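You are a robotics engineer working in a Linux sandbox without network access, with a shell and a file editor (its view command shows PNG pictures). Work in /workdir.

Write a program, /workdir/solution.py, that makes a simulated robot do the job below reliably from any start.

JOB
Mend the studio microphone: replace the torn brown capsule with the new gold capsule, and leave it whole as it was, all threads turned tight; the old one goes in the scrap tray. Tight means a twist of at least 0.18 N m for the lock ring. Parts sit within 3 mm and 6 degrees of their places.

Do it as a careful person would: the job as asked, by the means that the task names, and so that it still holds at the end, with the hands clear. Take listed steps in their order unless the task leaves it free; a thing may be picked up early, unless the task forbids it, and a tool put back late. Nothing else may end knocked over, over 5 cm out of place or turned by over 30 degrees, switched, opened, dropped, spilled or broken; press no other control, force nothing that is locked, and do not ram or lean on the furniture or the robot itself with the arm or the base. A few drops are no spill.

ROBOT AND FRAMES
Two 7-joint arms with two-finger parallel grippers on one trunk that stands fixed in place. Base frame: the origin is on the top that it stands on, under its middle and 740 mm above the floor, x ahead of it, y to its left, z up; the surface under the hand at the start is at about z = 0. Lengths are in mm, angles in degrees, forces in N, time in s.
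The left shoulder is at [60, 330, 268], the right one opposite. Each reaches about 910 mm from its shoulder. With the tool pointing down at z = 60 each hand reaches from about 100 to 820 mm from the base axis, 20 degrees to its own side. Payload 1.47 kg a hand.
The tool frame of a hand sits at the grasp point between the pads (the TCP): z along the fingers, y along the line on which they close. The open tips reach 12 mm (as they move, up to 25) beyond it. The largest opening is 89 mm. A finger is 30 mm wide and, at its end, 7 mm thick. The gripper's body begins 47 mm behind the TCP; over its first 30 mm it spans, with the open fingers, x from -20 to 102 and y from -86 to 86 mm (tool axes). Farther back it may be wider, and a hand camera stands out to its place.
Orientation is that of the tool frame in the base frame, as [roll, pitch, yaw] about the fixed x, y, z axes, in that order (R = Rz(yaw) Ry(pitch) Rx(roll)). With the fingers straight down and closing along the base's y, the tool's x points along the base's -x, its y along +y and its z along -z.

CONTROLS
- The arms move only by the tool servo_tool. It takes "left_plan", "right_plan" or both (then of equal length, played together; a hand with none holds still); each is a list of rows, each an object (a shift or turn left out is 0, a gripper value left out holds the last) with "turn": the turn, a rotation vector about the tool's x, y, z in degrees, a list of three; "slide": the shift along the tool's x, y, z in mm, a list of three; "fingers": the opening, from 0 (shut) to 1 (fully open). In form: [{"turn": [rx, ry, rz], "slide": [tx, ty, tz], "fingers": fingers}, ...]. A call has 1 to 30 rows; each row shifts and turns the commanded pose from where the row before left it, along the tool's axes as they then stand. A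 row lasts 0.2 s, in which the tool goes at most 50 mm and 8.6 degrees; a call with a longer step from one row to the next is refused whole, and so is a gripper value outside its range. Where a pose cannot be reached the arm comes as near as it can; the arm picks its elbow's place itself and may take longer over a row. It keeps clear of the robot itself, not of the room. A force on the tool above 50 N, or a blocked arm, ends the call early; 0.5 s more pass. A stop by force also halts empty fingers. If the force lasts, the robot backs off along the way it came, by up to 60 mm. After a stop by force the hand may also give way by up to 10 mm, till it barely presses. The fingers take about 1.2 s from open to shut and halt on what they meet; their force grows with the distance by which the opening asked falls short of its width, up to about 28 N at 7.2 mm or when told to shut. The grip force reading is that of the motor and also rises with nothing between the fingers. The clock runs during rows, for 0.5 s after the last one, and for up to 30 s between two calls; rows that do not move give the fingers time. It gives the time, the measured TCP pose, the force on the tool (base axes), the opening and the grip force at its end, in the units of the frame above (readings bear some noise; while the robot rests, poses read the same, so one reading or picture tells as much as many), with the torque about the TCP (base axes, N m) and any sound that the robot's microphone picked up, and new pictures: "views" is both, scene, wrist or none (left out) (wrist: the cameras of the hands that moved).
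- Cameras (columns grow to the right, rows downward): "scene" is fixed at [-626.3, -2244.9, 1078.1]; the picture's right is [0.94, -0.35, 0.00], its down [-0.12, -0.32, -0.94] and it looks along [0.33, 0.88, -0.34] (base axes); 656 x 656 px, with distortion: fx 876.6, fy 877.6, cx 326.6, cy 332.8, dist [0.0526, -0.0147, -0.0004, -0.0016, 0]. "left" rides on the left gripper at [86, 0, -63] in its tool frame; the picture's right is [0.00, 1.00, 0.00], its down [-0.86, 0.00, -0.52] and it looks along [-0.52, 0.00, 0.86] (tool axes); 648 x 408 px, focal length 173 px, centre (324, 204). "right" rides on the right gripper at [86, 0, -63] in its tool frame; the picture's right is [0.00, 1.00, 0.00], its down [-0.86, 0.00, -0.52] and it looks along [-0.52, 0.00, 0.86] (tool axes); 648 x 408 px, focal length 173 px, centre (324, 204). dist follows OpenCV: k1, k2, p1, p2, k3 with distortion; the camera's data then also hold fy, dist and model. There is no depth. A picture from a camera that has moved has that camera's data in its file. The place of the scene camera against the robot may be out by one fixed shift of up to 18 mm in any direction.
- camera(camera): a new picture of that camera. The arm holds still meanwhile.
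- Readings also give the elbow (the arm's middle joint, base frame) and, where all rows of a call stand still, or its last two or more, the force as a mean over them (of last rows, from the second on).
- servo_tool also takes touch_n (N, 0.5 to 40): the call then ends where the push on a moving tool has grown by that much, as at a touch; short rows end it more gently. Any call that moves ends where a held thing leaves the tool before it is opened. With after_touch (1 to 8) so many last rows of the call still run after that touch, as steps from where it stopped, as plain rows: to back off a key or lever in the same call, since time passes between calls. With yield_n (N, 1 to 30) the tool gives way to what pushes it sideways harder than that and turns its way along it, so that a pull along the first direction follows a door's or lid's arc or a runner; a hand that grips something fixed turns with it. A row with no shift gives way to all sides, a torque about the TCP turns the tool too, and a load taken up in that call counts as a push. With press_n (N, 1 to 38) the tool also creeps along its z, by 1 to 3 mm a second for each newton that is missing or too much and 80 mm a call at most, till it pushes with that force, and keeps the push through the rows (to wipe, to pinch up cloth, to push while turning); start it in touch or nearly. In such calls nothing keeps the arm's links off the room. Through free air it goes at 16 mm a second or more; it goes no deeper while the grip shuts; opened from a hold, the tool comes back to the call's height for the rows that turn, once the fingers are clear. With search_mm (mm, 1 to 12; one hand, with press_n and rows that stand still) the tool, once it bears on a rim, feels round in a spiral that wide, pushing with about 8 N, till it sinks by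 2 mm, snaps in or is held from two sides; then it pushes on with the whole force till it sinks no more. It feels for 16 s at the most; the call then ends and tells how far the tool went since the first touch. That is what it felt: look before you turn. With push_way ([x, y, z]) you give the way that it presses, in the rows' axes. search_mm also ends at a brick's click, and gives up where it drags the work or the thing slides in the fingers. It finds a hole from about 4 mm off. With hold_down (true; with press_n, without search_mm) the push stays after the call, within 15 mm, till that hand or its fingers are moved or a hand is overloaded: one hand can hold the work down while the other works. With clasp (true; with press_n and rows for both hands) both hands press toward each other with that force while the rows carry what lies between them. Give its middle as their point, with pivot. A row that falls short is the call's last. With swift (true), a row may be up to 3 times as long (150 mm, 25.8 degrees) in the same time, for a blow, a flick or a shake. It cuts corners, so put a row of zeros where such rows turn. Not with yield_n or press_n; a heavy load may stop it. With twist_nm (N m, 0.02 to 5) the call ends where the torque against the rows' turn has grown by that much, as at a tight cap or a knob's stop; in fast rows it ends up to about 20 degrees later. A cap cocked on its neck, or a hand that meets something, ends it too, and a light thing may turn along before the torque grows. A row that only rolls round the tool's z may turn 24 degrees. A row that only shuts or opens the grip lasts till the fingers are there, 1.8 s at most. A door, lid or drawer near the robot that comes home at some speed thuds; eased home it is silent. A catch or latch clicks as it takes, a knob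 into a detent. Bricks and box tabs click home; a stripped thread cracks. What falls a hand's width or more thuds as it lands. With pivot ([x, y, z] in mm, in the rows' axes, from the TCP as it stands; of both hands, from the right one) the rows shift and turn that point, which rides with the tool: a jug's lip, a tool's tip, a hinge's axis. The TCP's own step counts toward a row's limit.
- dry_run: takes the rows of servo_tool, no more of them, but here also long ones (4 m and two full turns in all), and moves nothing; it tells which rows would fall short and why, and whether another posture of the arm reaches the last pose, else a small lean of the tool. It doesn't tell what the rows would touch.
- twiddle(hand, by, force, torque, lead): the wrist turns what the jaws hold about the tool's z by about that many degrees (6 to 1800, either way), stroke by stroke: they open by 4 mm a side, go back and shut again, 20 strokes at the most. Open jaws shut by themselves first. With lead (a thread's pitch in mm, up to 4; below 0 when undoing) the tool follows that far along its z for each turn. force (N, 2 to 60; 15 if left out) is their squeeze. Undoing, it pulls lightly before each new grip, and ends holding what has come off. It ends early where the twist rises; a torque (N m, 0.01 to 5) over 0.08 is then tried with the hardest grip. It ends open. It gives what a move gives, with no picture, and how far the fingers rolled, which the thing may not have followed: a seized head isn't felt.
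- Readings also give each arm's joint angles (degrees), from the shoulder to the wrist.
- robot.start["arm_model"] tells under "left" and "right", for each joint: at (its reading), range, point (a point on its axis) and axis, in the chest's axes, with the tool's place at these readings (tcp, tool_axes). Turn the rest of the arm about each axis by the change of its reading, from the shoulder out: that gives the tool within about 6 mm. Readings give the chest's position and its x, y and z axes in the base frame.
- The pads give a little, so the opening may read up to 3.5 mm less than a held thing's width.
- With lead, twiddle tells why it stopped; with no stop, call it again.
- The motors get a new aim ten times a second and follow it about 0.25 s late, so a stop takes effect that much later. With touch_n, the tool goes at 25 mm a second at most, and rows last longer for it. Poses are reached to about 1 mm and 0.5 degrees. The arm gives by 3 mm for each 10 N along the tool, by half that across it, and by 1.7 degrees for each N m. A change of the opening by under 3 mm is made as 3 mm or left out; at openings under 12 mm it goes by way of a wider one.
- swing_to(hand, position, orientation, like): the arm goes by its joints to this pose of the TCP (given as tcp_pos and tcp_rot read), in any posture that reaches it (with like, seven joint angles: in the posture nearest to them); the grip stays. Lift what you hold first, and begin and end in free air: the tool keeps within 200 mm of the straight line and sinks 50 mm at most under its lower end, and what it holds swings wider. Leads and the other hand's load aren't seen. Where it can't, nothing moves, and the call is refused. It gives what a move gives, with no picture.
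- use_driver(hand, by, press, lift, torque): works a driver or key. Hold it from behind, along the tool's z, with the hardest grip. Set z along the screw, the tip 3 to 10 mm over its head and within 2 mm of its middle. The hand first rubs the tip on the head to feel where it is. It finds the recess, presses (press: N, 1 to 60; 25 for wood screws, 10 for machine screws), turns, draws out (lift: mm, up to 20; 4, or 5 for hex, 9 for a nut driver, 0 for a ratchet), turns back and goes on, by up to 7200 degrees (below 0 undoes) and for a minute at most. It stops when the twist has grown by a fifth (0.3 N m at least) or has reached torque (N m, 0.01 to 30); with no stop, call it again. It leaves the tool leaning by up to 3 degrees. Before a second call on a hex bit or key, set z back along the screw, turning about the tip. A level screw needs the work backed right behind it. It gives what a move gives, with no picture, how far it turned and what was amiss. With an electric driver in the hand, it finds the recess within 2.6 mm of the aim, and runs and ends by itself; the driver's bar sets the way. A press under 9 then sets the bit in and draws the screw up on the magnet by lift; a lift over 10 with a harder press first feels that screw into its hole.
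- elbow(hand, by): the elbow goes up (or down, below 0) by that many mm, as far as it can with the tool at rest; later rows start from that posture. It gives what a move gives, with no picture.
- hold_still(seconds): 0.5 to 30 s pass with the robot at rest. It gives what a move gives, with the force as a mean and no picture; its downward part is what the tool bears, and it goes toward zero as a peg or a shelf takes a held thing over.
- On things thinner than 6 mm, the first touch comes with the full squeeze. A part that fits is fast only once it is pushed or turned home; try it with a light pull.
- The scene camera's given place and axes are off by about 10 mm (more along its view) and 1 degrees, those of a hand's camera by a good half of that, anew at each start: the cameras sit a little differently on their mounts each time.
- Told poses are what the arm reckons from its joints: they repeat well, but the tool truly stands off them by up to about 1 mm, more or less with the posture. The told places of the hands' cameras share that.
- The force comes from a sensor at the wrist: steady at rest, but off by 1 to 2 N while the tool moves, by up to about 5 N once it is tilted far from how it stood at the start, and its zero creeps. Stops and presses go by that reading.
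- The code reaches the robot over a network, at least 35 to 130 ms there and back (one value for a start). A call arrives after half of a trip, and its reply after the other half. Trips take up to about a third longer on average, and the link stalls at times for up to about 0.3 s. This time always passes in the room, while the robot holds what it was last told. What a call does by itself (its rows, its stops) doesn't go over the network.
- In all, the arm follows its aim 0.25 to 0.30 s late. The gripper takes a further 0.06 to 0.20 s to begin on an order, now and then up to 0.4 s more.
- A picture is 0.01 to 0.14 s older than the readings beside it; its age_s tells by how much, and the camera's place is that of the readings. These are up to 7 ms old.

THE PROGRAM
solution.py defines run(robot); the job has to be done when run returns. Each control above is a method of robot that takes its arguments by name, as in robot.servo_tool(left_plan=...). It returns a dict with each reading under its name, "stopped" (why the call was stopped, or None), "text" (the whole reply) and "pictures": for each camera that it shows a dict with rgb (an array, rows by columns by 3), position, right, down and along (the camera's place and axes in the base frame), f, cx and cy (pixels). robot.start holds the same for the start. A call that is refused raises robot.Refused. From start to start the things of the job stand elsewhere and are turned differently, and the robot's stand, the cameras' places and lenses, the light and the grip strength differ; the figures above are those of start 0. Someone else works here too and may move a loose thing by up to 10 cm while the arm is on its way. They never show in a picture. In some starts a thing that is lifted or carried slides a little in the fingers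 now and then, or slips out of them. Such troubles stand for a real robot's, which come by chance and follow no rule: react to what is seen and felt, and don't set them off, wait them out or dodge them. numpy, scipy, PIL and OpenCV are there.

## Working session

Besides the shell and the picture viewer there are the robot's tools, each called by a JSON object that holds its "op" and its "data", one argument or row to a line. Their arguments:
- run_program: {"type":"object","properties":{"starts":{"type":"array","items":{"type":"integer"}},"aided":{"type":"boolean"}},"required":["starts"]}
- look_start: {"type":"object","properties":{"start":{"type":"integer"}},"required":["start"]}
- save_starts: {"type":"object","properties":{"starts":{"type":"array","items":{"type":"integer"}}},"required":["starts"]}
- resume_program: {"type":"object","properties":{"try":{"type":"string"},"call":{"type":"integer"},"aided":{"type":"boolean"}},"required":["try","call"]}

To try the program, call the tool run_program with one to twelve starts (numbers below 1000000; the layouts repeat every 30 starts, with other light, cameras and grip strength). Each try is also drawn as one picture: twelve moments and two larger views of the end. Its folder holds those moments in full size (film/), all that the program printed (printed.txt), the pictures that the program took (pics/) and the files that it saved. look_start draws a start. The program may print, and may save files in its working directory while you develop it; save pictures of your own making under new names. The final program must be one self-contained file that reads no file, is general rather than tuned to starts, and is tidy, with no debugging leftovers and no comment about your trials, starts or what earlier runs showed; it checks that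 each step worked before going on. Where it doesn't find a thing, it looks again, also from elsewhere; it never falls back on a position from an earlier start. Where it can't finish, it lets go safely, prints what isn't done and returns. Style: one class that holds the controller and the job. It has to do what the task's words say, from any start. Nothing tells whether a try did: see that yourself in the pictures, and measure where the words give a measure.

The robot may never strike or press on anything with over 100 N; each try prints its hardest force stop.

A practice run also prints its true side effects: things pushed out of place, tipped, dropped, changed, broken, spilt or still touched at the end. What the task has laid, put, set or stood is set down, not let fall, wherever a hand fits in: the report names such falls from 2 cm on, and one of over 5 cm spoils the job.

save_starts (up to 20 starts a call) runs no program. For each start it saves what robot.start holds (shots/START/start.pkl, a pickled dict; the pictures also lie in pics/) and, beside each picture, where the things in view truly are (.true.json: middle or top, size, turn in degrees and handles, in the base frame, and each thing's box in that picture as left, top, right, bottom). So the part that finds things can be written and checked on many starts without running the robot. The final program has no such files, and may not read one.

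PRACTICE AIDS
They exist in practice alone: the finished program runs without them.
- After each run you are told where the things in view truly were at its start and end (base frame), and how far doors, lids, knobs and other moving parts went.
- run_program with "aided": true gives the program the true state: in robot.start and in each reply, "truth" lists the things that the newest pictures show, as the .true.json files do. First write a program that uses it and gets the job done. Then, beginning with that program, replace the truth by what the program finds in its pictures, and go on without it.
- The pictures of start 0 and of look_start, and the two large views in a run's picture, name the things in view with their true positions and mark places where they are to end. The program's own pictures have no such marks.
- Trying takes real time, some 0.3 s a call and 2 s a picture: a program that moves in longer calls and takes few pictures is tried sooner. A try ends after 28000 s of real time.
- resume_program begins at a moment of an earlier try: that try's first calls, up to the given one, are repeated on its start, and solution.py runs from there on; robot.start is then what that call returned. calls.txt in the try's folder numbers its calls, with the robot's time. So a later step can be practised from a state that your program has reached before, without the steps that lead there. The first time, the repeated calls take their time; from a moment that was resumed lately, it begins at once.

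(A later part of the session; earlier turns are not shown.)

```bash
cd /workdir && tail -n +11 runs/025_start45/log.txt | grep -v "wide" | cut -c1-170 | head -48; echo; tail -n +11 runs/025_start54/log.txt | grep -v "wide" | cut -c1-170 | head -30
```

```text
21 c17 s8 cam [ 2.9 -0.2 -6.1 -0.1  0.2 -0.4] mat [304.1 -19.9  12.    0.    0.    0.1] microphone [304.1 -19.8  12.    0.    0.   -0.3] scrap tray [ 378.5 -208.3   12.  
21 c17 s8 STEP take_off windscreen
45 c20 s9 spot microphone near [304.  -20.1  -0.3] q0.99 T[305 -20] z12 y0 t0
52 c23 s9 lower 195.0 False [304.2 -20.  194.9]
54 c25 s9 grip 56.3 56.4 Mz 0.01 undone 0 [304.1 -19.8 195.2  -0.1]
60 c28 s10 height windscreen err -4.2 q0.83 T[306 -20] z234 y1 t2 tcp [304.2 -20.2 274.9]
60 c28 s10 place [-100.6   79.5]
64 c31 s11 height windscreen err -5.2 q0.76 T[206  60] z34 y1 t1 tcp [203.8  60.   74.7]
76 c39 s11 lower 43.0 True [203.4  59.4  42.8]
79 c42 s12 spot windscreen near [204.7  59.9   0. ] q0.80 T[205  59] z12 y1 t0
79 c42 s12 STEP take_off lock ring
84 c46 s13 spot microphone near [304.  -19.6  -0.3] q0.98 T[305 -20] z12 y0 t0
95 c54 s13 lower 166.0 True [303.9 -20.  171.4]
102 c57 s13 grip 0 57.6 Mz 0.00 undone 0 [ 304.2  -19.4  173.1 -270. ]
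118 c65 s13 grip 0 57.6 Mz 0.00 undone 270 [ 304.3  -19.9  173.1 -270.2]
132 c72 s13 grip 0 57.6 Mz 0.00 undone 540 [ 304.2  -19.9  173.9 -270. ]
146 c79 s13 grip 0 57.6 Mz 0.00 undone 810 [ 304.1  -19.5  174.2 -270.2]
159 c86 s13 grip 0 57.6 Mz 0.00 undone 1080 [ 304.3  -19.3  174.7 -270.2]
169 c89 s13 place [-100.3  -60.5]
   ! 91 172.3 [] stopped in row 5 (right hand): the force on the tool passed its limit at 52 N (the reading [206.2, -66.9, 183.6] 56.0
Trying again: stopped in row 5 (right hand): the force on the tool passed its limit at 52 N (the readings are from after the stop); the commanded pose is now the measured
   ! 93 176.8 ['heard: thud, thud']  [205.5, -67.1, 266.4] 55.6
177 c93 s13 place [-100.3  -60.5]
186 c101 s13 lower 37.0 True [204.6 -80.7  66.8]
188 c104 s14 spot lock ring near None T[ 270 -138] z3 y49 t90
188 c104 s14 STEP take_off head basket
192 c108 s15 spot microphone near [300.2 -16.2  -0.3] q0.99 T[302 -17] z12 y4 t0
193 c110 s16 spot microphone near [300.4 -16.2  -0.3] q0.98 T[302 -17] z12 y4 t0
199 c113 s16 lower 185.0 False [300.  -16.  184.7]
202 c115 s16 grip 0 27.6 Mz 0.00 undone 1350 [300.  -16.3 185.   -0.1]
Trying again: the jaws missed the head basket
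206 c118 s16 grip 41.6 41.6 Mz 0.01 undone 1350 [300.  -16.2 185.   -0.1]
210 c121 s17 spot microphone near [300.4 -16.4  -0.3] q0.97 T[302 -17] z12 y4 t0
215 c124 s17 lower 185.0 False [300.3 -16.2 183.9]
218 c126 s17 grip 0 27.2 Mz 0.01 undone 1350 [300.3 -16.1 184.3  -0.1]
Trying again: the jaws missed the head basket
222 c129 s17 grip 41.2 40.8 Mz 0.00 undone 1350 [300.3 -16.2 184.2  -0.1]
226 c132 s18 spot microphone near [300.8 -16.3  -0.3] q0.97 T[302 -17] z12 y4 t0
231 c135 s18 lower 185.0 False [300.1 -15.9 184.9]
236 c140 s18 grip 0 27.6 Mz 0.01 undone 1350 [300.1 -16.2 185.2  -0.1]
Trying again: the jaws missed the head basket
240 c143 s18 grip 41.6 41.6 Mz 0.01 undone 1350 [300.1 -16.2 185.2  -0.1]
244 c146 s19 spot microphone near [300.5 -16.2  -0.3] q0.98 T[302 -17] z12 y4 t0
252 c152 s19 lower 185.0 False [300.6 -16.1 184.9]
255 c154 s19 grip 0 27.6 Mz 0.00 undone 1350 [300.6 -16.1 185.3  -0.1]
Stopped: the jaws missed the head basket. Not done: take off the head basket; take off the inner screen; scrap the torn capsule; fit the gold one; put the inner screen ba
256 c155 s19 END

16 c17 s8 cam [ 10.4   1.9 -13.3  -0.1  -0.    0.2] mat [305.4 129.9  12.    0.    0.   -0. ] microphone [305.4 129.8  12.    0.    0.    0.3] scrap tray [379.8 -58.6  12
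16 c17 s8 STEP take_off windscreen
39 c20 s9 spot microphone near [305.2 130.    0.3] q0.94 T[305 130] z12 y0 t0
45 c23 s9 lower 195.0 False [305.3 130.6 195.1]
49 c28 s9 grip 56.3 56.5 Mz -0.01 undone 0 [305.1 130.4 195.2  -0.1]
54 c31 s10 height windscreen err -4.0 q0.85 T[304 130] z236 y1 t2 tcp [305.2 130.1 275.5]
54 c31 s10 place [99.7 79.8]
57 c34 s11 height windscreen err -7.0 q0.83 T[404 211] z34 y2 t2 tcp [405.2 210.9  76.1]
64 c38 s11 lower 43.0 True [404.6 209.8  54.1]
66 c41 s12 spot windscreen near [404.8 210.9   0. ] q0.88 T[404 210] z12 y2 t0
66 c41 s12 STEP take_off lock ring
70 c45 s13 spot microphone near [305.3 130.4   0.3] q0.96 T[305 130] z12 y0 t0
77 c50 s13 lower 166.0 True [305.4 130.4 171.9]
84 c53 s13 grip 0 57.5 Mz 0.00 undone 0 [ 305.2  130.1  173.2 -270. ]
100 c61 s13 grip 0 57.5 Mz 0.00 undone 270 [ 305.2  130.5  173.7 -270.1]
113 c68 s13 grip 0 57.5 Mz 0.00 undone 540 [ 305.2  130.2  174.3 -270.1]
127 c75 s13 grip 0 57.5 Mz 0.00 undone 810 [ 305.2  130.5  175.3 -270. ]
141 c82 s13 grip 0 57.5 Mz 0.00 undone 1080 [ 305.2  130.8  175.9 -270. ]
151 c85 s13 place [ -0.3 139.9]
   ! 87 153.7 [] stopped in row 5 (right hand): the held thing left the tool; the commanded pose is now the [300.3, 292.3, 185.8] 78.0
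Trying again: the lock ring has slipped out
   ! 89 157.2 ['heard: thud']  [301.1, 292.2, 188.3] 88.8
Trying again: a pose is out of reach
Trying again: a pose is out of reach
Stopped: a pose is out of reach. Not done: take off the lock ring; take off the head basket; take off the inner screen; scrap the torn capsule; fit the gold one; put the 
165 c96 s13 END
```

View /workdir/runs/025_start54/film.png

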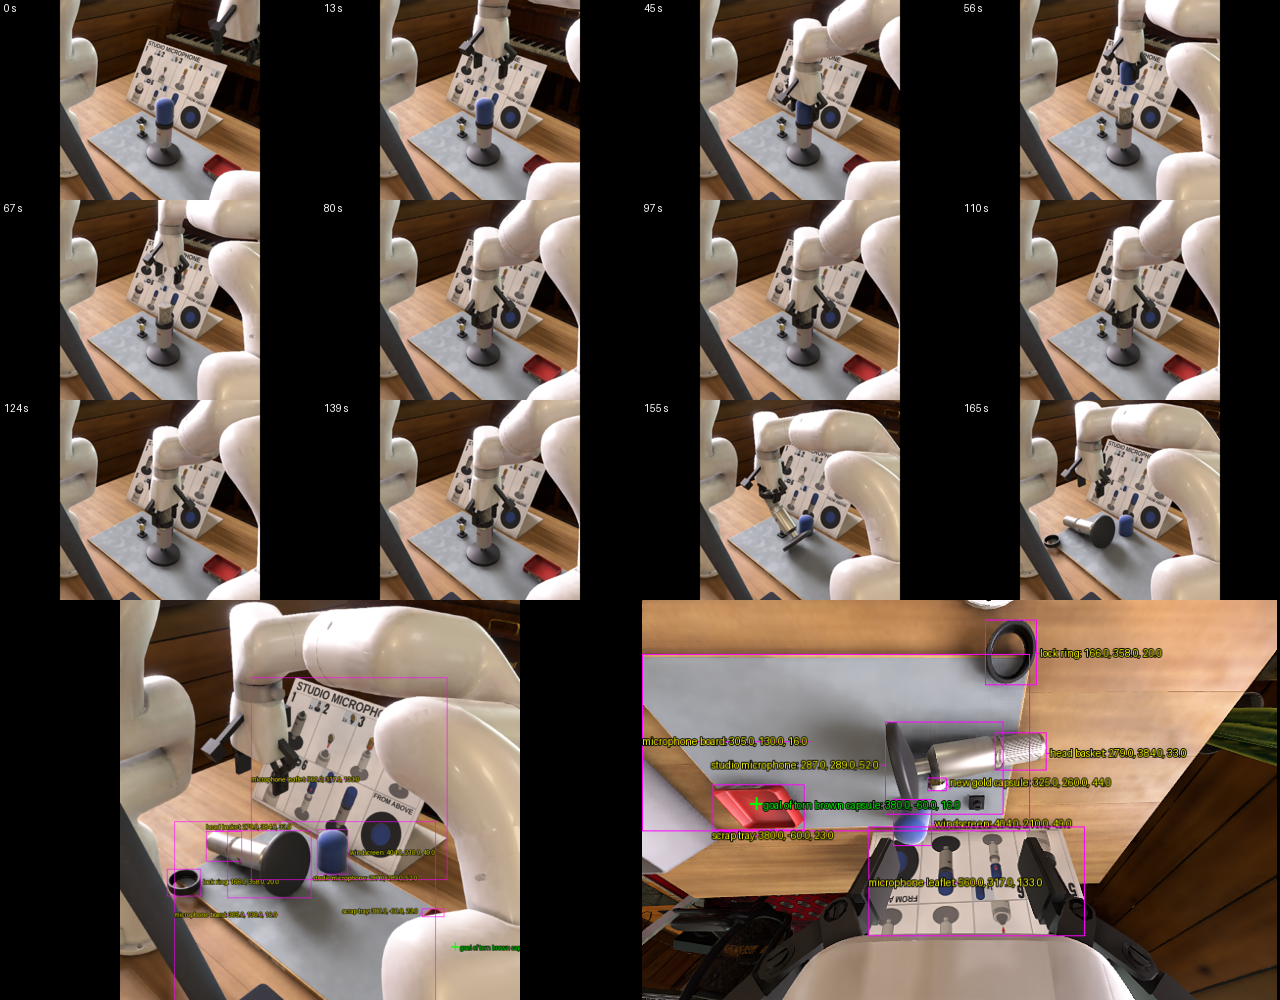

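```bash
cd /workdir && cat src/a_head.py src/c_motion.py
```

```text
"""Replace the capsule of a studio microphone, using the right hand, its camera and its force sensor.

Lengths are in mm, angles in degrees, forces in N and torques in N m. A pose is
(x, y, z, roll, pitch, yaw) in the base frame. That of a thing belongs to the middle of its
foot, and that of the hand to its TCP, with all angles zero for fingers that point down.
"""
from types import SimpleNamespace

import cv2
import numpy as np
from scipy.spatial.transform import Rotation


class MicrophoneMender:
    """Takes the microphone apart, swaps its capsule and puts it together again.

    A step that goes wrong raises RuntimeError and is tried again after a fresh look.
    """

    DOWN = np.diag([-1.0, 1.0, -1.0])           # tool axes with the fingers down
    SHOULDER = np.array([60.0, -330.0])
    LEFT_SHOULDER = np.array([60.0, 330.0])
    MAT_Z = 12.0                                # thickness of the board that carries the mat
    MAT_HALF = np.array([136.4, 256.2])
    IN_HOLDER = 10.0                            # height of a capsule's foot in a holder
    PALM = 47.0                                 # from the TCP back to the gripper's body
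    TIPS = 25.0                                 # from the TCP to the shut fingertips
    PITCH = 2.0                                 # of the lock ring's thread

    # How the colour changes across an outline, from the thing to what lies around it.
    ANY = np.zeros(3)
    DARKER = np.array([0.58, 0.58, 0.58])
    BLUER = np.array([0.75, 0.0, -0.75])
    REDDER = np.array([-0.7, 0.7, 0.0])

    # Bounds of lightness, warmth and redness (log ratios to the mat's grey) and of texture.
    BLUE = ((-9, -9, -9, 0), (9, -0.25, 9, 9))
    GOLD = ((-9, 0.3, -9, 0), (9, 9, 0.6, 9))
    RED = ((-9, -9, 0.6, 0), (9, 9, 9, 9))
    BLACK = ((-9, -0.4, -0.4, 0), (-0.3, 0.5, 0.4, 9))
    MESH = ((-0.9, -0.1, -0.2, 0.006), (9, 0.4, 0.25, 9))

    SEEN = 0.45                                 # least match for a thing to count as seen
    TIGHT = 0.27                                # twist for the lock ring, with a margin
    TRIES = 4
    MAX_CALLS = 1200

    def __init__(self, robot):
        self.robot = robot
        self.state = robot.start
        self.calls = 0
        self.aim = self.measured()
        self.zero = np.zeros(6)
        self.held = None                        # the part in the jaws
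        self.lost = None                        # a part that has got away
        self.heard = ''
        self.undone = 0.0                       # how far the lock ring has been unscrewed

        picture = robot.start['pictures']['right']
        tool = self.rotation(self.aim) @ self.DOWN
        self.mount = (picture['position'] - self.aim[:3]) @ tool
        self.lens = tool.T @ np.column_stack([picture[axis] for axis in ('right', 'down', 'along')])
        self.camera = np.zeros(6)               # calibrated error of that mount
        self.describe_things()

    # ---------------------------------------------------------------- what the things look like

    def describe_things(self):
        """Give each thing its convex solids, of which later ones hide earlier ones.

        A part also has the height of its foot on the microphone (seat), the height of the TCP
        over that foot (grip), and the opening to approach it, to hold it and to expect then.
        """
        lathe, box = self.lathe, self.box

        def thing(name, tint, *solids, keyed=False, **more):
            points = np.vstack([points for points, _ in solids])
            return SimpleNamespace(
                name=name, tint=tint, solids=solids, keyed=keyed, pose=None, mounted=False,
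                radius=np.hypot(*points[:, :2].T).max(), height=points[:, 2].max(), **more)

        def disc(radius, front, back):
            return lathe((radius, front), (radius, back))[:, [2, 0, 1]] + [0, 0, 29.4]

        def capsule(name, tint, face):
            return thing(name, tint, (box(1.5, 3.7, 0.8, 9), self.ANY),
                         (box(2.9, 6.75, 9.2, 17), self.ANY), (disc(13.85, -3.8, 3.8), self.ANY),
                         (disc(10.9, -4.3, -4.3), face),
                         keyed=True, seat=147, grip=35, open=48, close=0, width=27.6)

        self.mat = thing('mat', None, (box(*self.MAT_HALF, 0, 0), self.BLUER))
        self.mic = thing('microphone', self.BLACK, (lathe((59.3, 0), (59.3, 11.1)), self.DARKER),
                         (lathe((12, 11), (26, 45), (26, 140), (10, 156)), None))
        tray = np.vstack([box(36.5, 46.9, 0, 0), box(42.4, 43.9, 22, 22), box(36.4, 49.9, 22, 22)])
        self.tray = thing('scrap tray', self.RED, (tray, self.REDDER), keyed=True)
        holder = (np.vstack([box(14, 14.5, 0, 7.4), lathe((9, 19))]), self.DARKER)
        self.holder = thing(
            'gold capsule in its holder', None, holder, (box(2.9, 6.75, 19, 27), None),
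            (disc(13.85, -3.8, 3.8) + [0, 0, self.IN_HOLDER], self.ANY), keyed=True)
        self.spare = thing('empty holder', self.BLACK, holder, keyed=True)
        self.foam = thing(
            'windscreen', self.BLUE,
            (lathe((28.9, 0), (28.9, 52), (27.6, 62), (25.7, 66), (17, 70), (5, 73)), self.ANY),
            seat=150, grip=33, open=78, close=56.3, width=57)
        self.ring = thing(
            'lock ring', self.BLACK, (lathe((28.85, 0), (28.85, 15.8)), self.DARKER),
            seat=131, grip=27, open=72, close=0, width=57.7)
        self.basket = thing(
            'head basket', self.MESH, (lathe((24.3, 0), (24.3, 3.3)), self.ANY),
            (lathe((20.8, 4), (20.8, 63.8), (19.9, 66)), self.ANY),
            seat=140, grip=33, open=62, close=0, width=41.6)
        self.screen = thing(
            'inner screen', self.GOLD, (lathe((18.2, 0), (18.2, 55)), self.ANY),
            seat=140, grip=31, open=57, close=0, width=36.8)
        self.old = capsule('torn capsule', None, None)
        self.new = capsule('gold capsule', None, -self.BLUER)
        self.shell = [self.foam, self.ring, self.basket, self.screen]
        self.parts = [*self.shell, self.old, self.new]
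        self.things = [self.mic, self.tray, self.holder, self.spare, *self.parts]

    # ---------------------------------------------------------------- geometry

    @staticmethod
    def lathe(*profile):
        """Points of a round solid, from its (radius, height) pairs."""
        angle = np.linspace(0, 2 * np.pi, 64, endpoint=False)
        return np.vstack([np.c_[r * np.cos(angle), r * np.sin(angle), np.full(64, z)]
                          for r, z in profile])

    @staticmethod
    def box(half_x, half_y, bottom, top):
        return np.array([[x, y, z] for x in (-half_x, half_x) for y in (-half_y, half_y)
                         for z in (bottom, top)], float)

    @staticmethod
    def grid(half_x, half_y, step):
        """Level offsets that cover a rectangle."""
        x, y = np.mgrid[-half_x:half_x + 0.01:step, -half_y:half_y + 0.01:step]
        return np.c_[x.ravel(), y.ravel(), np.zeros(x.size)]

    @staticmethod
    def at(xy, z, yaw=0.0, pitch=0.0):
        return np.array([xy[0], xy[1], z, 0.0, pitch, yaw])

    @staticmethod
    def rotation(pose):
        return Rotation.from_euler('xyz', pose[3:], degrees=True).as_matrix()

    @staticmethod
    def pose_of(position, rotation):
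        return np.r_[position, Rotation.from_matrix(rotation).as_euler('xyz', degrees=True)]

    def placed(self, points, pose):
        return points @ self.rotation(pose).T + pose[:3]

    def middle(self, thing, pose):
        return self.placed(np.array([0, 0, thing.height / 2]), pose)

    # ---------------------------------------------------------------- readings and moves

    def measured(self):
        """The hand's pose as read, with the yaw counted as far as the wrist is wound."""
        tool = Rotation.from_euler('xyz', self.state['right_tcp_rot'], degrees=True).as_matrix()
        pose = self.pose_of(self.state['right_tcp_pos'], tool @ self.DOWN)
        wound = self.neutral_yaw(pose) - self.state['right_joint angles'][6]
        pose[5] += 360 * round((wound - pose[5]) / 360)
        return pose

    def neutral_yaw(self, xy):
        """The yaw of the hand at this place with the wrist in the middle of its range."""
        dx, dy = xy[:2] - self.SHOULDER
        return np.degrees(np.arctan2(dy, dx)) - 180

    def wrench(self):
        return np.r_[self.state['right_ft_force'], self.state['right_moment']] - self.zero

    def tare(self):
        self.send([{}] * 3, self.aim)
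        self.zero = self.zero + self.wrench()

    def send(self, rows, end, **options):
        """Play rows that lead to the pose end; return why they stopped early, if they did."""
        self.calls += 1
        if self.calls > self.MAX_CALLS:
            raise TimeoutError('the job takes too many moves')
        self.state = self.robot.servo_tool(right_plan=rows, **options)
        stop, text = self.state['stopped'] or '', self.state['text']
        self.heard += ''.join(line for line in text.splitlines() if line.startswith('heard'))
        if "row's line" in stop:
            self.aim = np.r_[end[:2], self.measured()[2], end[3:]]
        elif stop or 'out of reach' in text:
            self.aim = self.measured()
            if 'torque' not in stop and 'left the tool' not in stop:
                raise RuntimeError(stop or 'a pose is out of reach')
        else:
            self.aim = end
        return stop

    def play(self, path, **options):
        """Send the hand through a list of poses."""
        rows = []
        for last, pose in zip([self.aim, *path], path):
            tool = self.rotation(last) @ self.DOWN
            turn = Rotation.from_matrix(tool.T @ self.rotation(pose) @ self.DOWN)
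            rows.append({'turn': turn.as_rotvec(degrees=True).round(5).tolist(),
                         'slide': ((pose[:3] - last[:3]) @ tool).round(5).tolist()})
        for first in range(0, len(rows), 30):
            stop = self.send(rows[first:first + 30], path[:first + 30][-1], **options)
            if stop:
                return stop
        return ''

    def move(self, target, step=45, turn=8, rest=0, **options):
        """Go straight to a pose, by step mm and turn degrees a row; True if a guard stopped it."""
        for _ in range(8):
            start = self.aim.copy()
            path = []
            if turn > 8:                        # fast rows may only roll round the tool's z
                start[3:5] = target[3:5]
                path.append(start)
            way = target - start
            count = np.ceil(max(np.linalg.norm(way[:3]) / step, np.linalg.norm(way[3:]) / turn))
            path += list(np.linspace(start, target, max(int(count), 1) + 1)[1:]) + [target] * rest
            stop = self.play(path, **options)
            if 'left the tool' not in stop:
                return bool(stop)
            self.check_hold()
        raise RuntimeError('the part keeps shifting in the jaws')

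    def shift(self, dz, **options):
        return self.move(self.aim + [0, 0, dz, 0, 0, 0], **options)

    def spin(self, yaw):
        if abs(yaw - self.aim[5]) > 0.1:
            self.move(self.at(self.aim, self.aim[2], yaw), turn=23)

    def grip(self, opening):
        self.send([{'fingers': min(opening / 89, 1.0)}], self.aim)

    def settle(self, target, **options):
        """Go to a pose and take out what the arm misses it by."""
        self.move(target, **options)
        for _ in range(3):
            miss = target[:2] - self.measured()[:2]
            if np.abs(miss).max() < 0.45:
                break
            self.move(self.aim + np.r_[0.8 * miss, 0, 0, 0, 0])

    def lower(self, z, step, touch):
        """Go down to this height or until the hand bears on something; True if it does."""
        self.tare()
        bottom = self.aim + [0, 0, z - self.measured()[2], 0, 0, 0]
        for _ in range(8):
            if self.aim[2] <= bottom[2] or not self.move(bottom, step=step, touch_n=touch):
                break
            self.shift(-2, rest=2)
            if self.wrench()[2] > 1.8:
                self.shift(self.measured()[2] - self.aim[2])
                return True
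        return False

    def feed(self, dz, count, done):
        """Go on by dz at a time, yielding sideways, until done(force); True if it came to that."""
        self.tare()
        aside = np.zeros(2)
        for _ in range(count):
            force = self.wrench()[:3]
            aside = 0.7 * aside + 0.25 * force[:2] if abs(force[2]) > 1.5 else np.zeros(2)
            self.move(self.aim + np.r_[aside, dz, 0, 0, 0], rest=2)
            if done(abs(self.wrench()[2])):
                return True
        return False

    def ceiling(self, xy):
        """How high the arm can hold the fingers down over this place."""
        return 130 + (705 - np.linalg.norm(xy[:2] - self.SHOULDER)) / 0.32

    def within_reach(self, xy, z):
        """The nearest place to xy over which the arm reaches this height."""
        way = xy[:2] - self.SHOULDER
        return self.SHOULDER + way * min(1, (705 - 0.32 * (z - 130)) / np.linalg.norm(way))

    def top(self):
        """The height of the microphone with what is on it."""
        return self.MAT_Z + max([self.mic.height] + [part.seat + part.height
                                                     for part in self.parts if part.mounted])

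    def safe_height(self):
        """The TCP height that takes the hand, and a part that has slid in it, over everything."""
        return self.top() + (self.TIPS + 15 if self.held is None else self.held.grip + 24)

    def rise(self, **options):
        """Go straight up toward the safe height; True if a guard stopped the hand."""
        dz = min(self.safe_height(), self.ceiling(self.aim)) - self.aim[2]
        return dz > 1 and self.shift(dz, **options)

    def travel(self, target):
        """Go to a pose by way of the safe height."""
        high = max(self.safe_height(), target[2])
        if np.linalg.norm((target - self.aim)[[0, 1, 5]]) > 6:
            self.rise()
            if self.aim[2] < high - 1:
                self.move(self.at(self.within_reach(self.aim, high), high, self.aim[5]))
            if abs(target[5] - self.aim[5]) > 60:
                self.spin(np.clip(target[5], *self.neutral_yaw(self.aim) + [-165, 165]))
            self.move(self.at(self.within_reach(target, high), high, target[5]))
            if np.abs(self.measured() - self.aim).max() > 1.5:
                self.aim = self.measured()
            if target[2] < self.ceiling(target) < high:
                self.move(self.at(target, self.ceiling(target), target[5]))
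        if np.linalg.norm(target - self.aim) > 0.5:
            self.move(target)

    def stow_left_hand(self):
        """Swing the left hand round its shoulder, out of the right one's way."""
        tool = Rotation.from_euler('xyz', self.state['left_tcp_rot'], degrees=True).as_matrix()
        arm = np.r_[self.state['left_tcp_pos'][:2] - self.LEFT_SHOULDER, 0]
        swing = 65 - np.degrees(np.arctan2(arm[1], arm[0]))
        count = int(abs(swing) / 5) + 1
        turn = np.array([0, 0, swing / count])
        slide = Rotation.from_rotvec(turn, degrees=True).apply(arm) - arm
        row = {'turn': (turn @ tool).tolist(), 'slide': (slide @ tool).tolist()}
        self.state = self.robot.servo_tool(left_plan=[row] * count)

    # ---------------------------------------------------------------- room for parts and hand

    def obstacles(self, besides):
        """Upright cylinders (x, y, radius, top) round the other things."""
        return np.array([[*thing.pose[:2], np.hypot(*points[:, :2].T).max(),
                          thing.pose[2] + points[:, 2].max()]
                         for thing in self.things if thing.pose is not None and thing is not besides
                         and not (thing.mounted and besides is self.mic)
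                         for points, _ in thing.solids]).reshape(-1, 4)

    def room(self, xy, thing):
        """The gap to the other things that a thing would have at this place."""
        others = self.obstacles(thing)
        gaps = np.linalg.norm(others[:, :2] - xy[:2], axis=1) - others[:, 2] - thing.radius
        return gaps.min(initial=np.inf)

    def clearance(self, pose, opening, obstacles):
        """The gap between these obstacles and the hand, with its camera, at this pose."""
        undersides = [(0, 16, opening / 2 + 13, -23), (0, 16, opening / 2 + 48, 18),
                      (-5, 32, 57, 47), (-75, 38, 20, 56), (44, 18, 22, 78), (0, 50, 55, 110)]
        points = self.placed(np.vstack([self.grid(half_x, half_y, 8) + [x, 0, z]
                                        for x, half_x, half_y, z in undersides]), pose)[:, None]
        aside = np.linalg.norm(points[..., :2] - obstacles[:, :2], axis=-1) - obstacles[:, 2]
        return np.maximum(aside, points[..., 2] - obstacles[:, 3]).min()

    def best_yaw(self, thing, z, opening, pitch=0.0):
        """The yaw nearest to zero at which the hand gets at a thing with room to spare."""
        yaws = [yaw for yaw in range(-300, 61, 15) if abs(yaw - self.neutral_yaw(thing.pose)) < 168]
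        obstacles = self.obstacles(thing)
        return max(yaws, key=lambda yaw: min(
            self.clearance(self.at(thing.pose, z, yaw, pitch), opening, obstacles), 14) - abs(yaw) / 90)

    def parking_place(self, part):
        """A free place on the mat that leaves the hand its way to the new capsule and the tray."""
        obstacles = self.obstacles(part)
        errands = [self.at(self.tray.pose, self.MAT_Z + 35, pitch=30)]
        if not self.new.mounted:
            errands.append(self.holder.pose + [0, 0, self.IN_HOLDER + self.new.grip, 0, 0, 0])

        def merit(xy):
            itself = np.array([[*xy[:2], part.radius, self.MAT_Z + part.height]])
            gap = min(self.room(xy, part),
                      self.clearance(self.at(xy, self.MAT_Z + part.grip), part.open, obstacles),
                      *(self.clearance(pose, self.new.open, itself) for pose in errands))
            return min(gap, 26) - 0.02 * np.linalg.norm(xy[:2] - self.mic.pose[:2])

        places = [xy for xy in self.placed(self.grid(*self.MAT_HALF - 36, 20), self.mat.pose)
                  if 240 < np.linalg.norm(xy[:2] - self.SHOULDER) < 660
                  and np.linalg.norm(xy[:2] - self.LEFT_SHOULDER) > 215 and self.neutral_yaw(xy) > -168]
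        return self.at(max(places, key=merit), self.MAT_Z)
```

```bash
cd /workdir && cat src/d_job.py
```

```text
    # ---------------------------------------------------------------- finding things

    def seat(self, part):
        """The pose of a part on the microphone."""
        return self.at(self.mic.pose, self.MAT_Z + part.seat, self.mic.pose[5] * part.keyed)

    def update_mounted(self):
        for part in self.parts:
            if part.mounted:
                part.pose = self.seat(part)

    def find_work(self):
        """Roughly find the mat and the microphone on it, from here or from elsewhere."""
        for lookout in (None, (330, -100), (330, 120), (300, -280)):
            if lookout:
                self.move(self.at(lookout, 400))
            view = self.look()
            mats = [self.at((340, 60), self.MAT_Z, yaw) for yaw in range(-90, 90, 4)]
            mat = self.search(view, self.mat, mats, self.grid(160, 300, 10), 5)
            mat = self.fit([view], self.mat, mat, [20, 20, 0, 0, 0, 4], (10, 5))
            if self.match(view, self.mat, mat, slack=5)[0] > self.SEEN:
                self.mat.pose = mat
                self.mic.pose = self.spot(self.look(), self.mic)
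                if self.mic.pose is not None:
                    return
        raise RuntimeError('the microphone is not to be seen')

    def survey(self):
        """Calibrate the camera on the edges of the mat, and find everything on it."""
        for thing in self.things:
            thing.pose, thing.mounted = None, thing in self.shell or thing is self.old
        self.find_work()
        self.update_mounted()
        views = [self.look()]
        self.move(self.at(self.within_reach(self.mic.pose, 340), 340))
        for yaw in (0, -90, -180, -270):
            self.spin(yaw)
            views.append(self.look())
        self.spin(0)
        for side in (-100, 100):
            self.move(self.at(self.within_reach(self.mic.pose[:2] + [40, side], 290), 290))
            views.append(self.look())
        self.mat.pose = self.fit(views, self.mat, self.mat.pose,
                                 [10, 10, 0, 0, 0, 3, 8, 8, 8, 1, 1, 1], (10, 5, 3, 2))
        if np.median([self.match(view, self.mat, self.mat.pose)[0] for view in views]) < self.SEEN:
            raise RuntimeError('the camera could not be calibrated')
        self.mic.pose = self.fit(views, self.mic, self.mic.pose, [10, 10, 0, 0, 0, 0], (8, 4, 2, 2))
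        self.update_mounted()

        for thing in (self.tray, self.holder, self.spare):
            sightings = [self.spot(view, thing) for view in views[1::2]]
            sightings = [pose for pose in sightings if pose is not None]
            if sightings:
                pose = max(sightings, key=lambda pose: sum(
                    self.match(view, thing, pose)[0] for view in views))
                thing.pose = self.fit(views, thing, pose, [4, 4, 0, 0, 0, 15])
            elif thing is not self.spare:
                thing.pose = self.find(thing)

    def find(self, thing):
        """See where a thing stands: where it was, elsewhere in view, or from other places."""
        for lookout in (None, (70, 0), (40, -150), (40, 150), (-60, 0), (140, -80), (140, 80)):
            if lookout:
                self.travel(self.at(self.within_reach(self.mic.pose[:2] + lookout, 300), 300))
            view = self.look()
            pose = None if thing.pose is None else self.spot(view, thing, thing.pose)
            if pose is None:
                pose = self.spot(view, thing)
            if pose is not None:
                return pose
        raise RuntimeError(f'the {thing.name} is not to be seen')

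    def hover(self, thing, z, yaw=lambda: 0.0):
        """Bring the hand over a thing, following it if somebody has moved it."""
        for _ in range(4):
            self.travel(self.at(thing.pose, z, yaw()))
            pose = self.find(thing)
            if thing is not self.mic or np.linalg.norm(pose[:2] - thing.pose[:2]) > 1.5:
                thing.pose = pose
                self.update_mounted()
            if np.linalg.norm(pose[:2] - self.aim[:2]) < 5:
                return
        raise RuntimeError(f'the {thing.name} keeps moving')

    def hover_mic(self, yaw=0.0):
        self.hover(self.mic, self.safe_height(), lambda: yaw)

    def check_hold(self):
        """Make sure that the part is still in the jaws; return how far it has slid down."""
        part, slid = self.held, 0.0
        if part is None:
            return slid
        there = part is self.foam or abs(self.state['right_gripper_width'] - part.width) < 3
        if there and part in (self.foam, self.new):
            view = self.look()
            view.hand = np.zeros(6)
            error, match = self.height_error(view, part, self.at((0, 0), -part.grip), -24, 8)
            slid, there = -error, match > self.SEEN
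        if not there:
            raise RuntimeError(f'the {part.name} has slipped out')
        return slid

    # ---------------------------------------------------------------- handling parts

    def grasp(self, part, yaw=0.0):
        """Go down round a part from above it and close the jaws."""
        self.settle(self.at(part.pose, self.aim[2], yaw))
        if self.lower(part.pose[2] + part.grip, 5, 5):
            raise RuntimeError(f'the hand met something on its way to the {part.name}')
        self.settle(self.at(part.pose, self.aim[2], yaw))
        self.grip(part.close)
        self.tare()
        if abs(self.state['right_gripper_width'] - part.width) > 3:
            raise RuntimeError(f'the jaws missed the {part.name}')

    def take_hold(self, part):
        self.held, part.mounted, part.pose = part, False, None

    def release(self, opening):
        part, self.held = self.held, None
        self.grip(opening)
        return part

    def fetch(self, part):
        """Pick a part up from the mat."""
        z = part.pose[2] + part.grip
        self.rise()
        self.grip(part.open)
        self.hover(part, z + 80, lambda: self.best_yaw(part, z, part.open))
        self.grasp(part, self.aim[5])
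        self.take_hold(part)
        self.shift(12, step=3)
        self.check_hold()

    def park(self):
        """Stand the held part on a free place of the mat."""
        place = self.parking_place(self.held)
        z = self.MAT_Z + self.held.grip
        self.travel(self.at(place, z + 30))
        self.check_hold()
        self.lower(z - 2, 2, 3)
        part = self.release(self.held.open)
        part.pose = place
        self.shift(80)
        part.pose = self.find(part)

    def take_off(self, part):
        """Lift a part of the shell off the microphone and park it."""
        if not part.mounted:
            return
        if part is self.ring:
            self.unscrew()
        else:
            self.rise()
            self.grip(part.open)
            self.hover_mic()
            self.grasp(part)
        self.take_hold(part)
        if self.rise(step=5, touch_n=9):
            self.held, part.mounted = None, True
            self.update_mounted()
            raise RuntimeError(f'the {part.name} is stuck')
        self.check_hold()
        self.park()

    def put_on(self, part):
        """Bring a part of the shell back and let it down onto its seat."""
        if not part.mounted:
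            self.fetch(part)
            self.hover_mic()
            self.check_hold()
            rim = self.top() + part.grip
            for dx in (0, 2, -2):
                self.settle(self.at(self.mic.pose[:2] + [dx, 0], self.aim[2]))
                self.lower(self.seat(part)[2] + part.grip - 1.5, 2.5, 3.5)
                if self.measured()[2] < rim - 15:
                    break
                self.move(self.at(self.aim, rim + 20), step=5)
            else:
                raise RuntimeError(f'the {part.name} does not go on')
            self.release(part.open)
            part.mounted = True
            self.update_mounted()
        if part is self.ring:
            self.tighten()
        else:
            self.check_seat(part)

    def check_seat(self, part):
        """See that a part is down on its seat, and nudge it there if it is not."""
        self.hover_mic()
        error, match = self.height_error(self.look(), part, part.pose, -3, 45)
        if match < self.SEEN:
            self.lost = part
            raise RuntimeError(f'the {part.name} is not on the microphone')
        if error > 2:
            touch = self.top() + self.TIPS
            self.move(self.at(part.pose, touch + error + 10))
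            self.grip(0)
            self.lower(touch - 4, 2, 4)
            high = self.measured()[2] - touch
            self.shift(15)
            if high > 2.5:
                raise RuntimeError(f'the {part.name} stands {high:.0f} mm too high')

    # ---------------------------------------------------------------- the lock ring

    def reach_ring(self):
        """Bring the open jaws round the lock ring, by a touch of the palm on the head basket."""
        touch = self.MAT_Z + self.basket.seat + self.basket.height - self.PALM
        self.rise()
        self.grip(self.ring.open)
        self.hover_mic()
        self.settle(self.at(self.mic.pose, touch + 10), step=20)
        if not self.lower(touch - 5, 1, 2.5) or abs(self.measured()[2] - touch) > 3:
            raise RuntimeError('the head basket is not at its height')
        return self.aim[:3] + [0, 0, 1.5]

    def on_ring(self, centre, yaw):
        """The hand's pose on the ring at some yaw of a stroke, following the thread."""
        return self.at(centre, centre[2] + self.PITCH * (yaw + 270) / 360, yaw)

    def grip_ring(self, centre, yaw):
        self.move(self.on_ring(centre, yaw), turn=23)
        self.tare()
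        self.grip(0)
        if abs(self.state['right_gripper_width'] - self.ring.width) > 3:
            raise RuntimeError('the jaws missed the lock ring')

    def unscrew(self):
        """Turn the ring stroke by stroke, until it follows a light pull."""
        centre = self.reach_ring()
        for stroke in range(8):
            self.grip_ring(centre, -270)
            if stroke == 0:
                self.move(self.on_ring(centre, -260), turn=1)
            self.move(self.on_ring(centre, 0), turn=15)
            self.undone += 270
            self.shift(3.5, rest=2)
            if self.wrench()[2] > -2:
                return
            self.shift(-3.5)
            self.grip(self.ring.width + 10)
        raise RuntimeError('the lock ring does not come off')

    def tighten(self):
        """Run the ring down, slowly near the end of its thread, and turn it tight."""
        centre = self.reach_ring()
        for stroke in range(12):
            self.grip_ring(centre, 0)
            quick = np.clip(self.undone - 400, 0, 270)
            press = [0, 0, -1 if stroke == 0 else 0, 0, 0, 0]
            met = quick > 0 and self.move(self.on_ring(centre, -quick) + press, turn=14, twist_nm=0.15)
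            if not met and quick < 270:
                met = self.move(self.on_ring(centre, -270), turn=1.6, twist_nm=0.09)
            for _ in range(30 if met else 0):
                self.move(self.aim - [0, 0, 0, 0, 0, 0.4], rest=2)
                if self.wrench()[5] > self.TIGHT:
                    break
            tight = met and self.wrench()[5] > self.TIGHT
            self.undone += self.aim[5]
            self.grip(self.ring.width + 10)
            if tight:
                break
        else:
            raise RuntimeError('the lock ring does not get tight')
        if self.undone > 500:
            self.undone = 0
            self.take_off(self.ring)
            raise RuntimeError('the lock ring jammed on its thread')
        self.rise()
        self.spin(0)

    # ---------------------------------------------------------------- the capsules

    def gauge_slot(self):
        """Find how the capsule, and so its slot, is turned, by a look from right above it."""
        views = [self.look()]
        self.move(self.at(self.within_reach(self.mic.pose[:2] + [86, 0], self.aim[2]), self.aim[2]))
        views.append(self.look())
        pose = max((self.at(self.old.pose, self.old.pose[2], yaw) for yaw in range(-90, 90, 5)),
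                   key=lambda pose: sum(self.match(view, self.old, pose)[0] for view in views))
        self.mic.pose[5] = self.fit(views, self.old, pose, [0.5, 0.5, 0.5, 0, 0, 5], (3, 2))[5]
        self.update_mounted()

    def pull_old(self):
        self.rise()
        self.grip(self.old.open)
        self.hover_mic()
        self.gauge_slot()
        self.hover_mic(self.mic.pose[5])
        self.grasp(self.old, self.mic.pose[5])
        start, self.heard = self.aim.copy(), ''
        z = self.measured()[2]
        self.feed(1.2, 24, lambda force: 'pop' in self.heard or self.measured()[2] > z + 3)
        if abs(self.wrench()[2]) > 6:
            self.move(start, step=1)
            raise RuntimeError('the torn capsule does not come out')
        self.take_hold(self.old)
        self.shift(12, step=3)
        self.check_hold()

    def tray_litter(self):
        """The share of the tray's floor that something covers."""
        view = self.look()
        floor = self.project(view, self.placed(self.grid(32, 40, 2) + [0, 0, 8], self.tray.pose))
        floor = floor[self.uncovered(self.cover(view, self.tray, self.tray.pose), floor)]
        return np.mean(self.sample(view.tint, floor)[:, 2] < self.RED[0][2]) if len(floor) else 0

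    def scrap_old(self):
        """Pull the torn capsule and lay it in the tray, leaning so that it settles on its face."""
        if self.old.mounted:
            self.pull_old()
        if self.held is self.old:
            low = self.MAT_Z + 35
            self.hover(self.tray, 140, lambda: self.best_yaw(self.tray, low, self.old.open, 30))
            self.check_hold()
            above = self.aim.copy()
            place = self.placed(np.array([8, 0, 0]), self.at(self.tray.pose, 0, above[5]))
            self.move(self.at(place, 110, above[5], 30))
            self.move(self.at(place, low + 25, above[5], 30))
            self.lower(low - 15, 1.5, 2.5)
            self.release(self.old.width + 10)
            self.shift(60)
            self.move(above)
        self.hover(self.tray, 140, lambda: self.aim[5])
        if self.tray_litter() < 0.04:
            raise RuntimeError('the torn capsule is not in the tray')

    def enter_slot(self):
        """Feel the held capsule's blade into its slot."""
        yaw = self.mic.pose[5]
        self.hover_mic(yaw)
        rim = self.top() + self.new.grip + self.check_hold()
        tries = sorted(self.grid(3.6, 2.4, 1.2)[:, :2], key=np.linalg.norm)
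        for offset in tries[:21]:
            self.settle(self.at(self.mic.pose[:2] + offset, rim + 4, yaw))
            self.feed(-1.5, 11, lambda force: force > 2)
            if self.measured()[2] < rim - 3.5:
                return
            self.move(self.at(self.aim, rim + 4, yaw))
        raise RuntimeError('the gold capsule does not find its slot')

    def fit_new(self):
        """Put the gold capsule into its slot and press it home with the fingertips."""
        if self.held is None and not self.new.mounted:
            self.rise()
            self.grip(self.new.open)
            self.hover(self.holder, self.MAT_Z + 125, lambda: self.holder.pose[5])
            self.new.pose = self.holder.pose + [0, 0, self.IN_HOLDER, 0, 0, 0]
            self.grasp(self.new, self.new.pose[5])
            self.take_hold(self.new)
            self.shift(20, step=3)
        self.heard = ''
        if self.held is self.new:
            self.enter_slot()
            self.release(self.new.width + 10)
            self.new.mounted = True
            self.update_mounted()
        above = self.at(self.mic.pose, self.top() + self.TIPS + 7, self.mic.pose[5])
        self.travel(above)
        self.grip(0)
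        self.feed(-2, 22, lambda force: 'snap' in self.heard or force > 42)
        self.move(above, step=5)
        if 'snap' not in self.heard:
            raise RuntimeError('the gold capsule does not snap home')

    # ---------------------------------------------------------------- the job

    def recover(self):
        """Get the hand clear after trouble: park what it holds, and look for what it has lost."""
        self.send([{}] * 5, self.aim)
        try:
            self.check_hold()
        except RuntimeError:
            self.lost, self.held = self.held, None
        if self.held is None:
            self.grip(self.state['right_gripper_width'] + 14)
        if self.mic.pose is None:
            return
        self.rise(step=8)
        if self.held in self.shell:
            self.park()
        if self.lost is not None:
            part = self.lost
            part.mounted, part.pose = False, None
            self.hover_mic()
            part.mounted = self.height_error(self.look(), part, self.seat(part), -3, 8)[1] > 0.6
            part.pose = self.seat(part) if part.mounted else self.find(part)
            self.lost = None

    def attempt(self, step, *arguments):
        for tried in range(self.TRIES):
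            try:
                if tried:
                    self.recover()
                return step(*arguments)
            except (RuntimeError, self.robot.Refused) as trouble:
                if tried == self.TRIES - 1:
                    raise
                print(f'Trying again: {trouble}')

    def run(self):
        steps = [('find the microphone', self.survey)]
        steps += [(f'take off the {part.name}', self.take_off, part) for part in self.shell]
        steps += [('scrap the torn capsule', self.scrap_old), ('fit the gold one', self.fit_new)]
        steps += [(f'put the {part.name} back', self.put_on, part) for part in self.shell[::-1]]
        self.stow_left_hand()
        try:
            while steps:
                self.attempt(*steps[0][1:])
                steps.pop(0)
            self.shift(40)
            print('The microphone is mended.')
        except (RuntimeError, TimeoutError, self.robot.Refused) as trouble:
            print(f'Stopped: {trouble}. Not done: {"; ".join(step[0] for step in steps)}.')


def run(robot):
    MicrophoneMender(robot).run()
```

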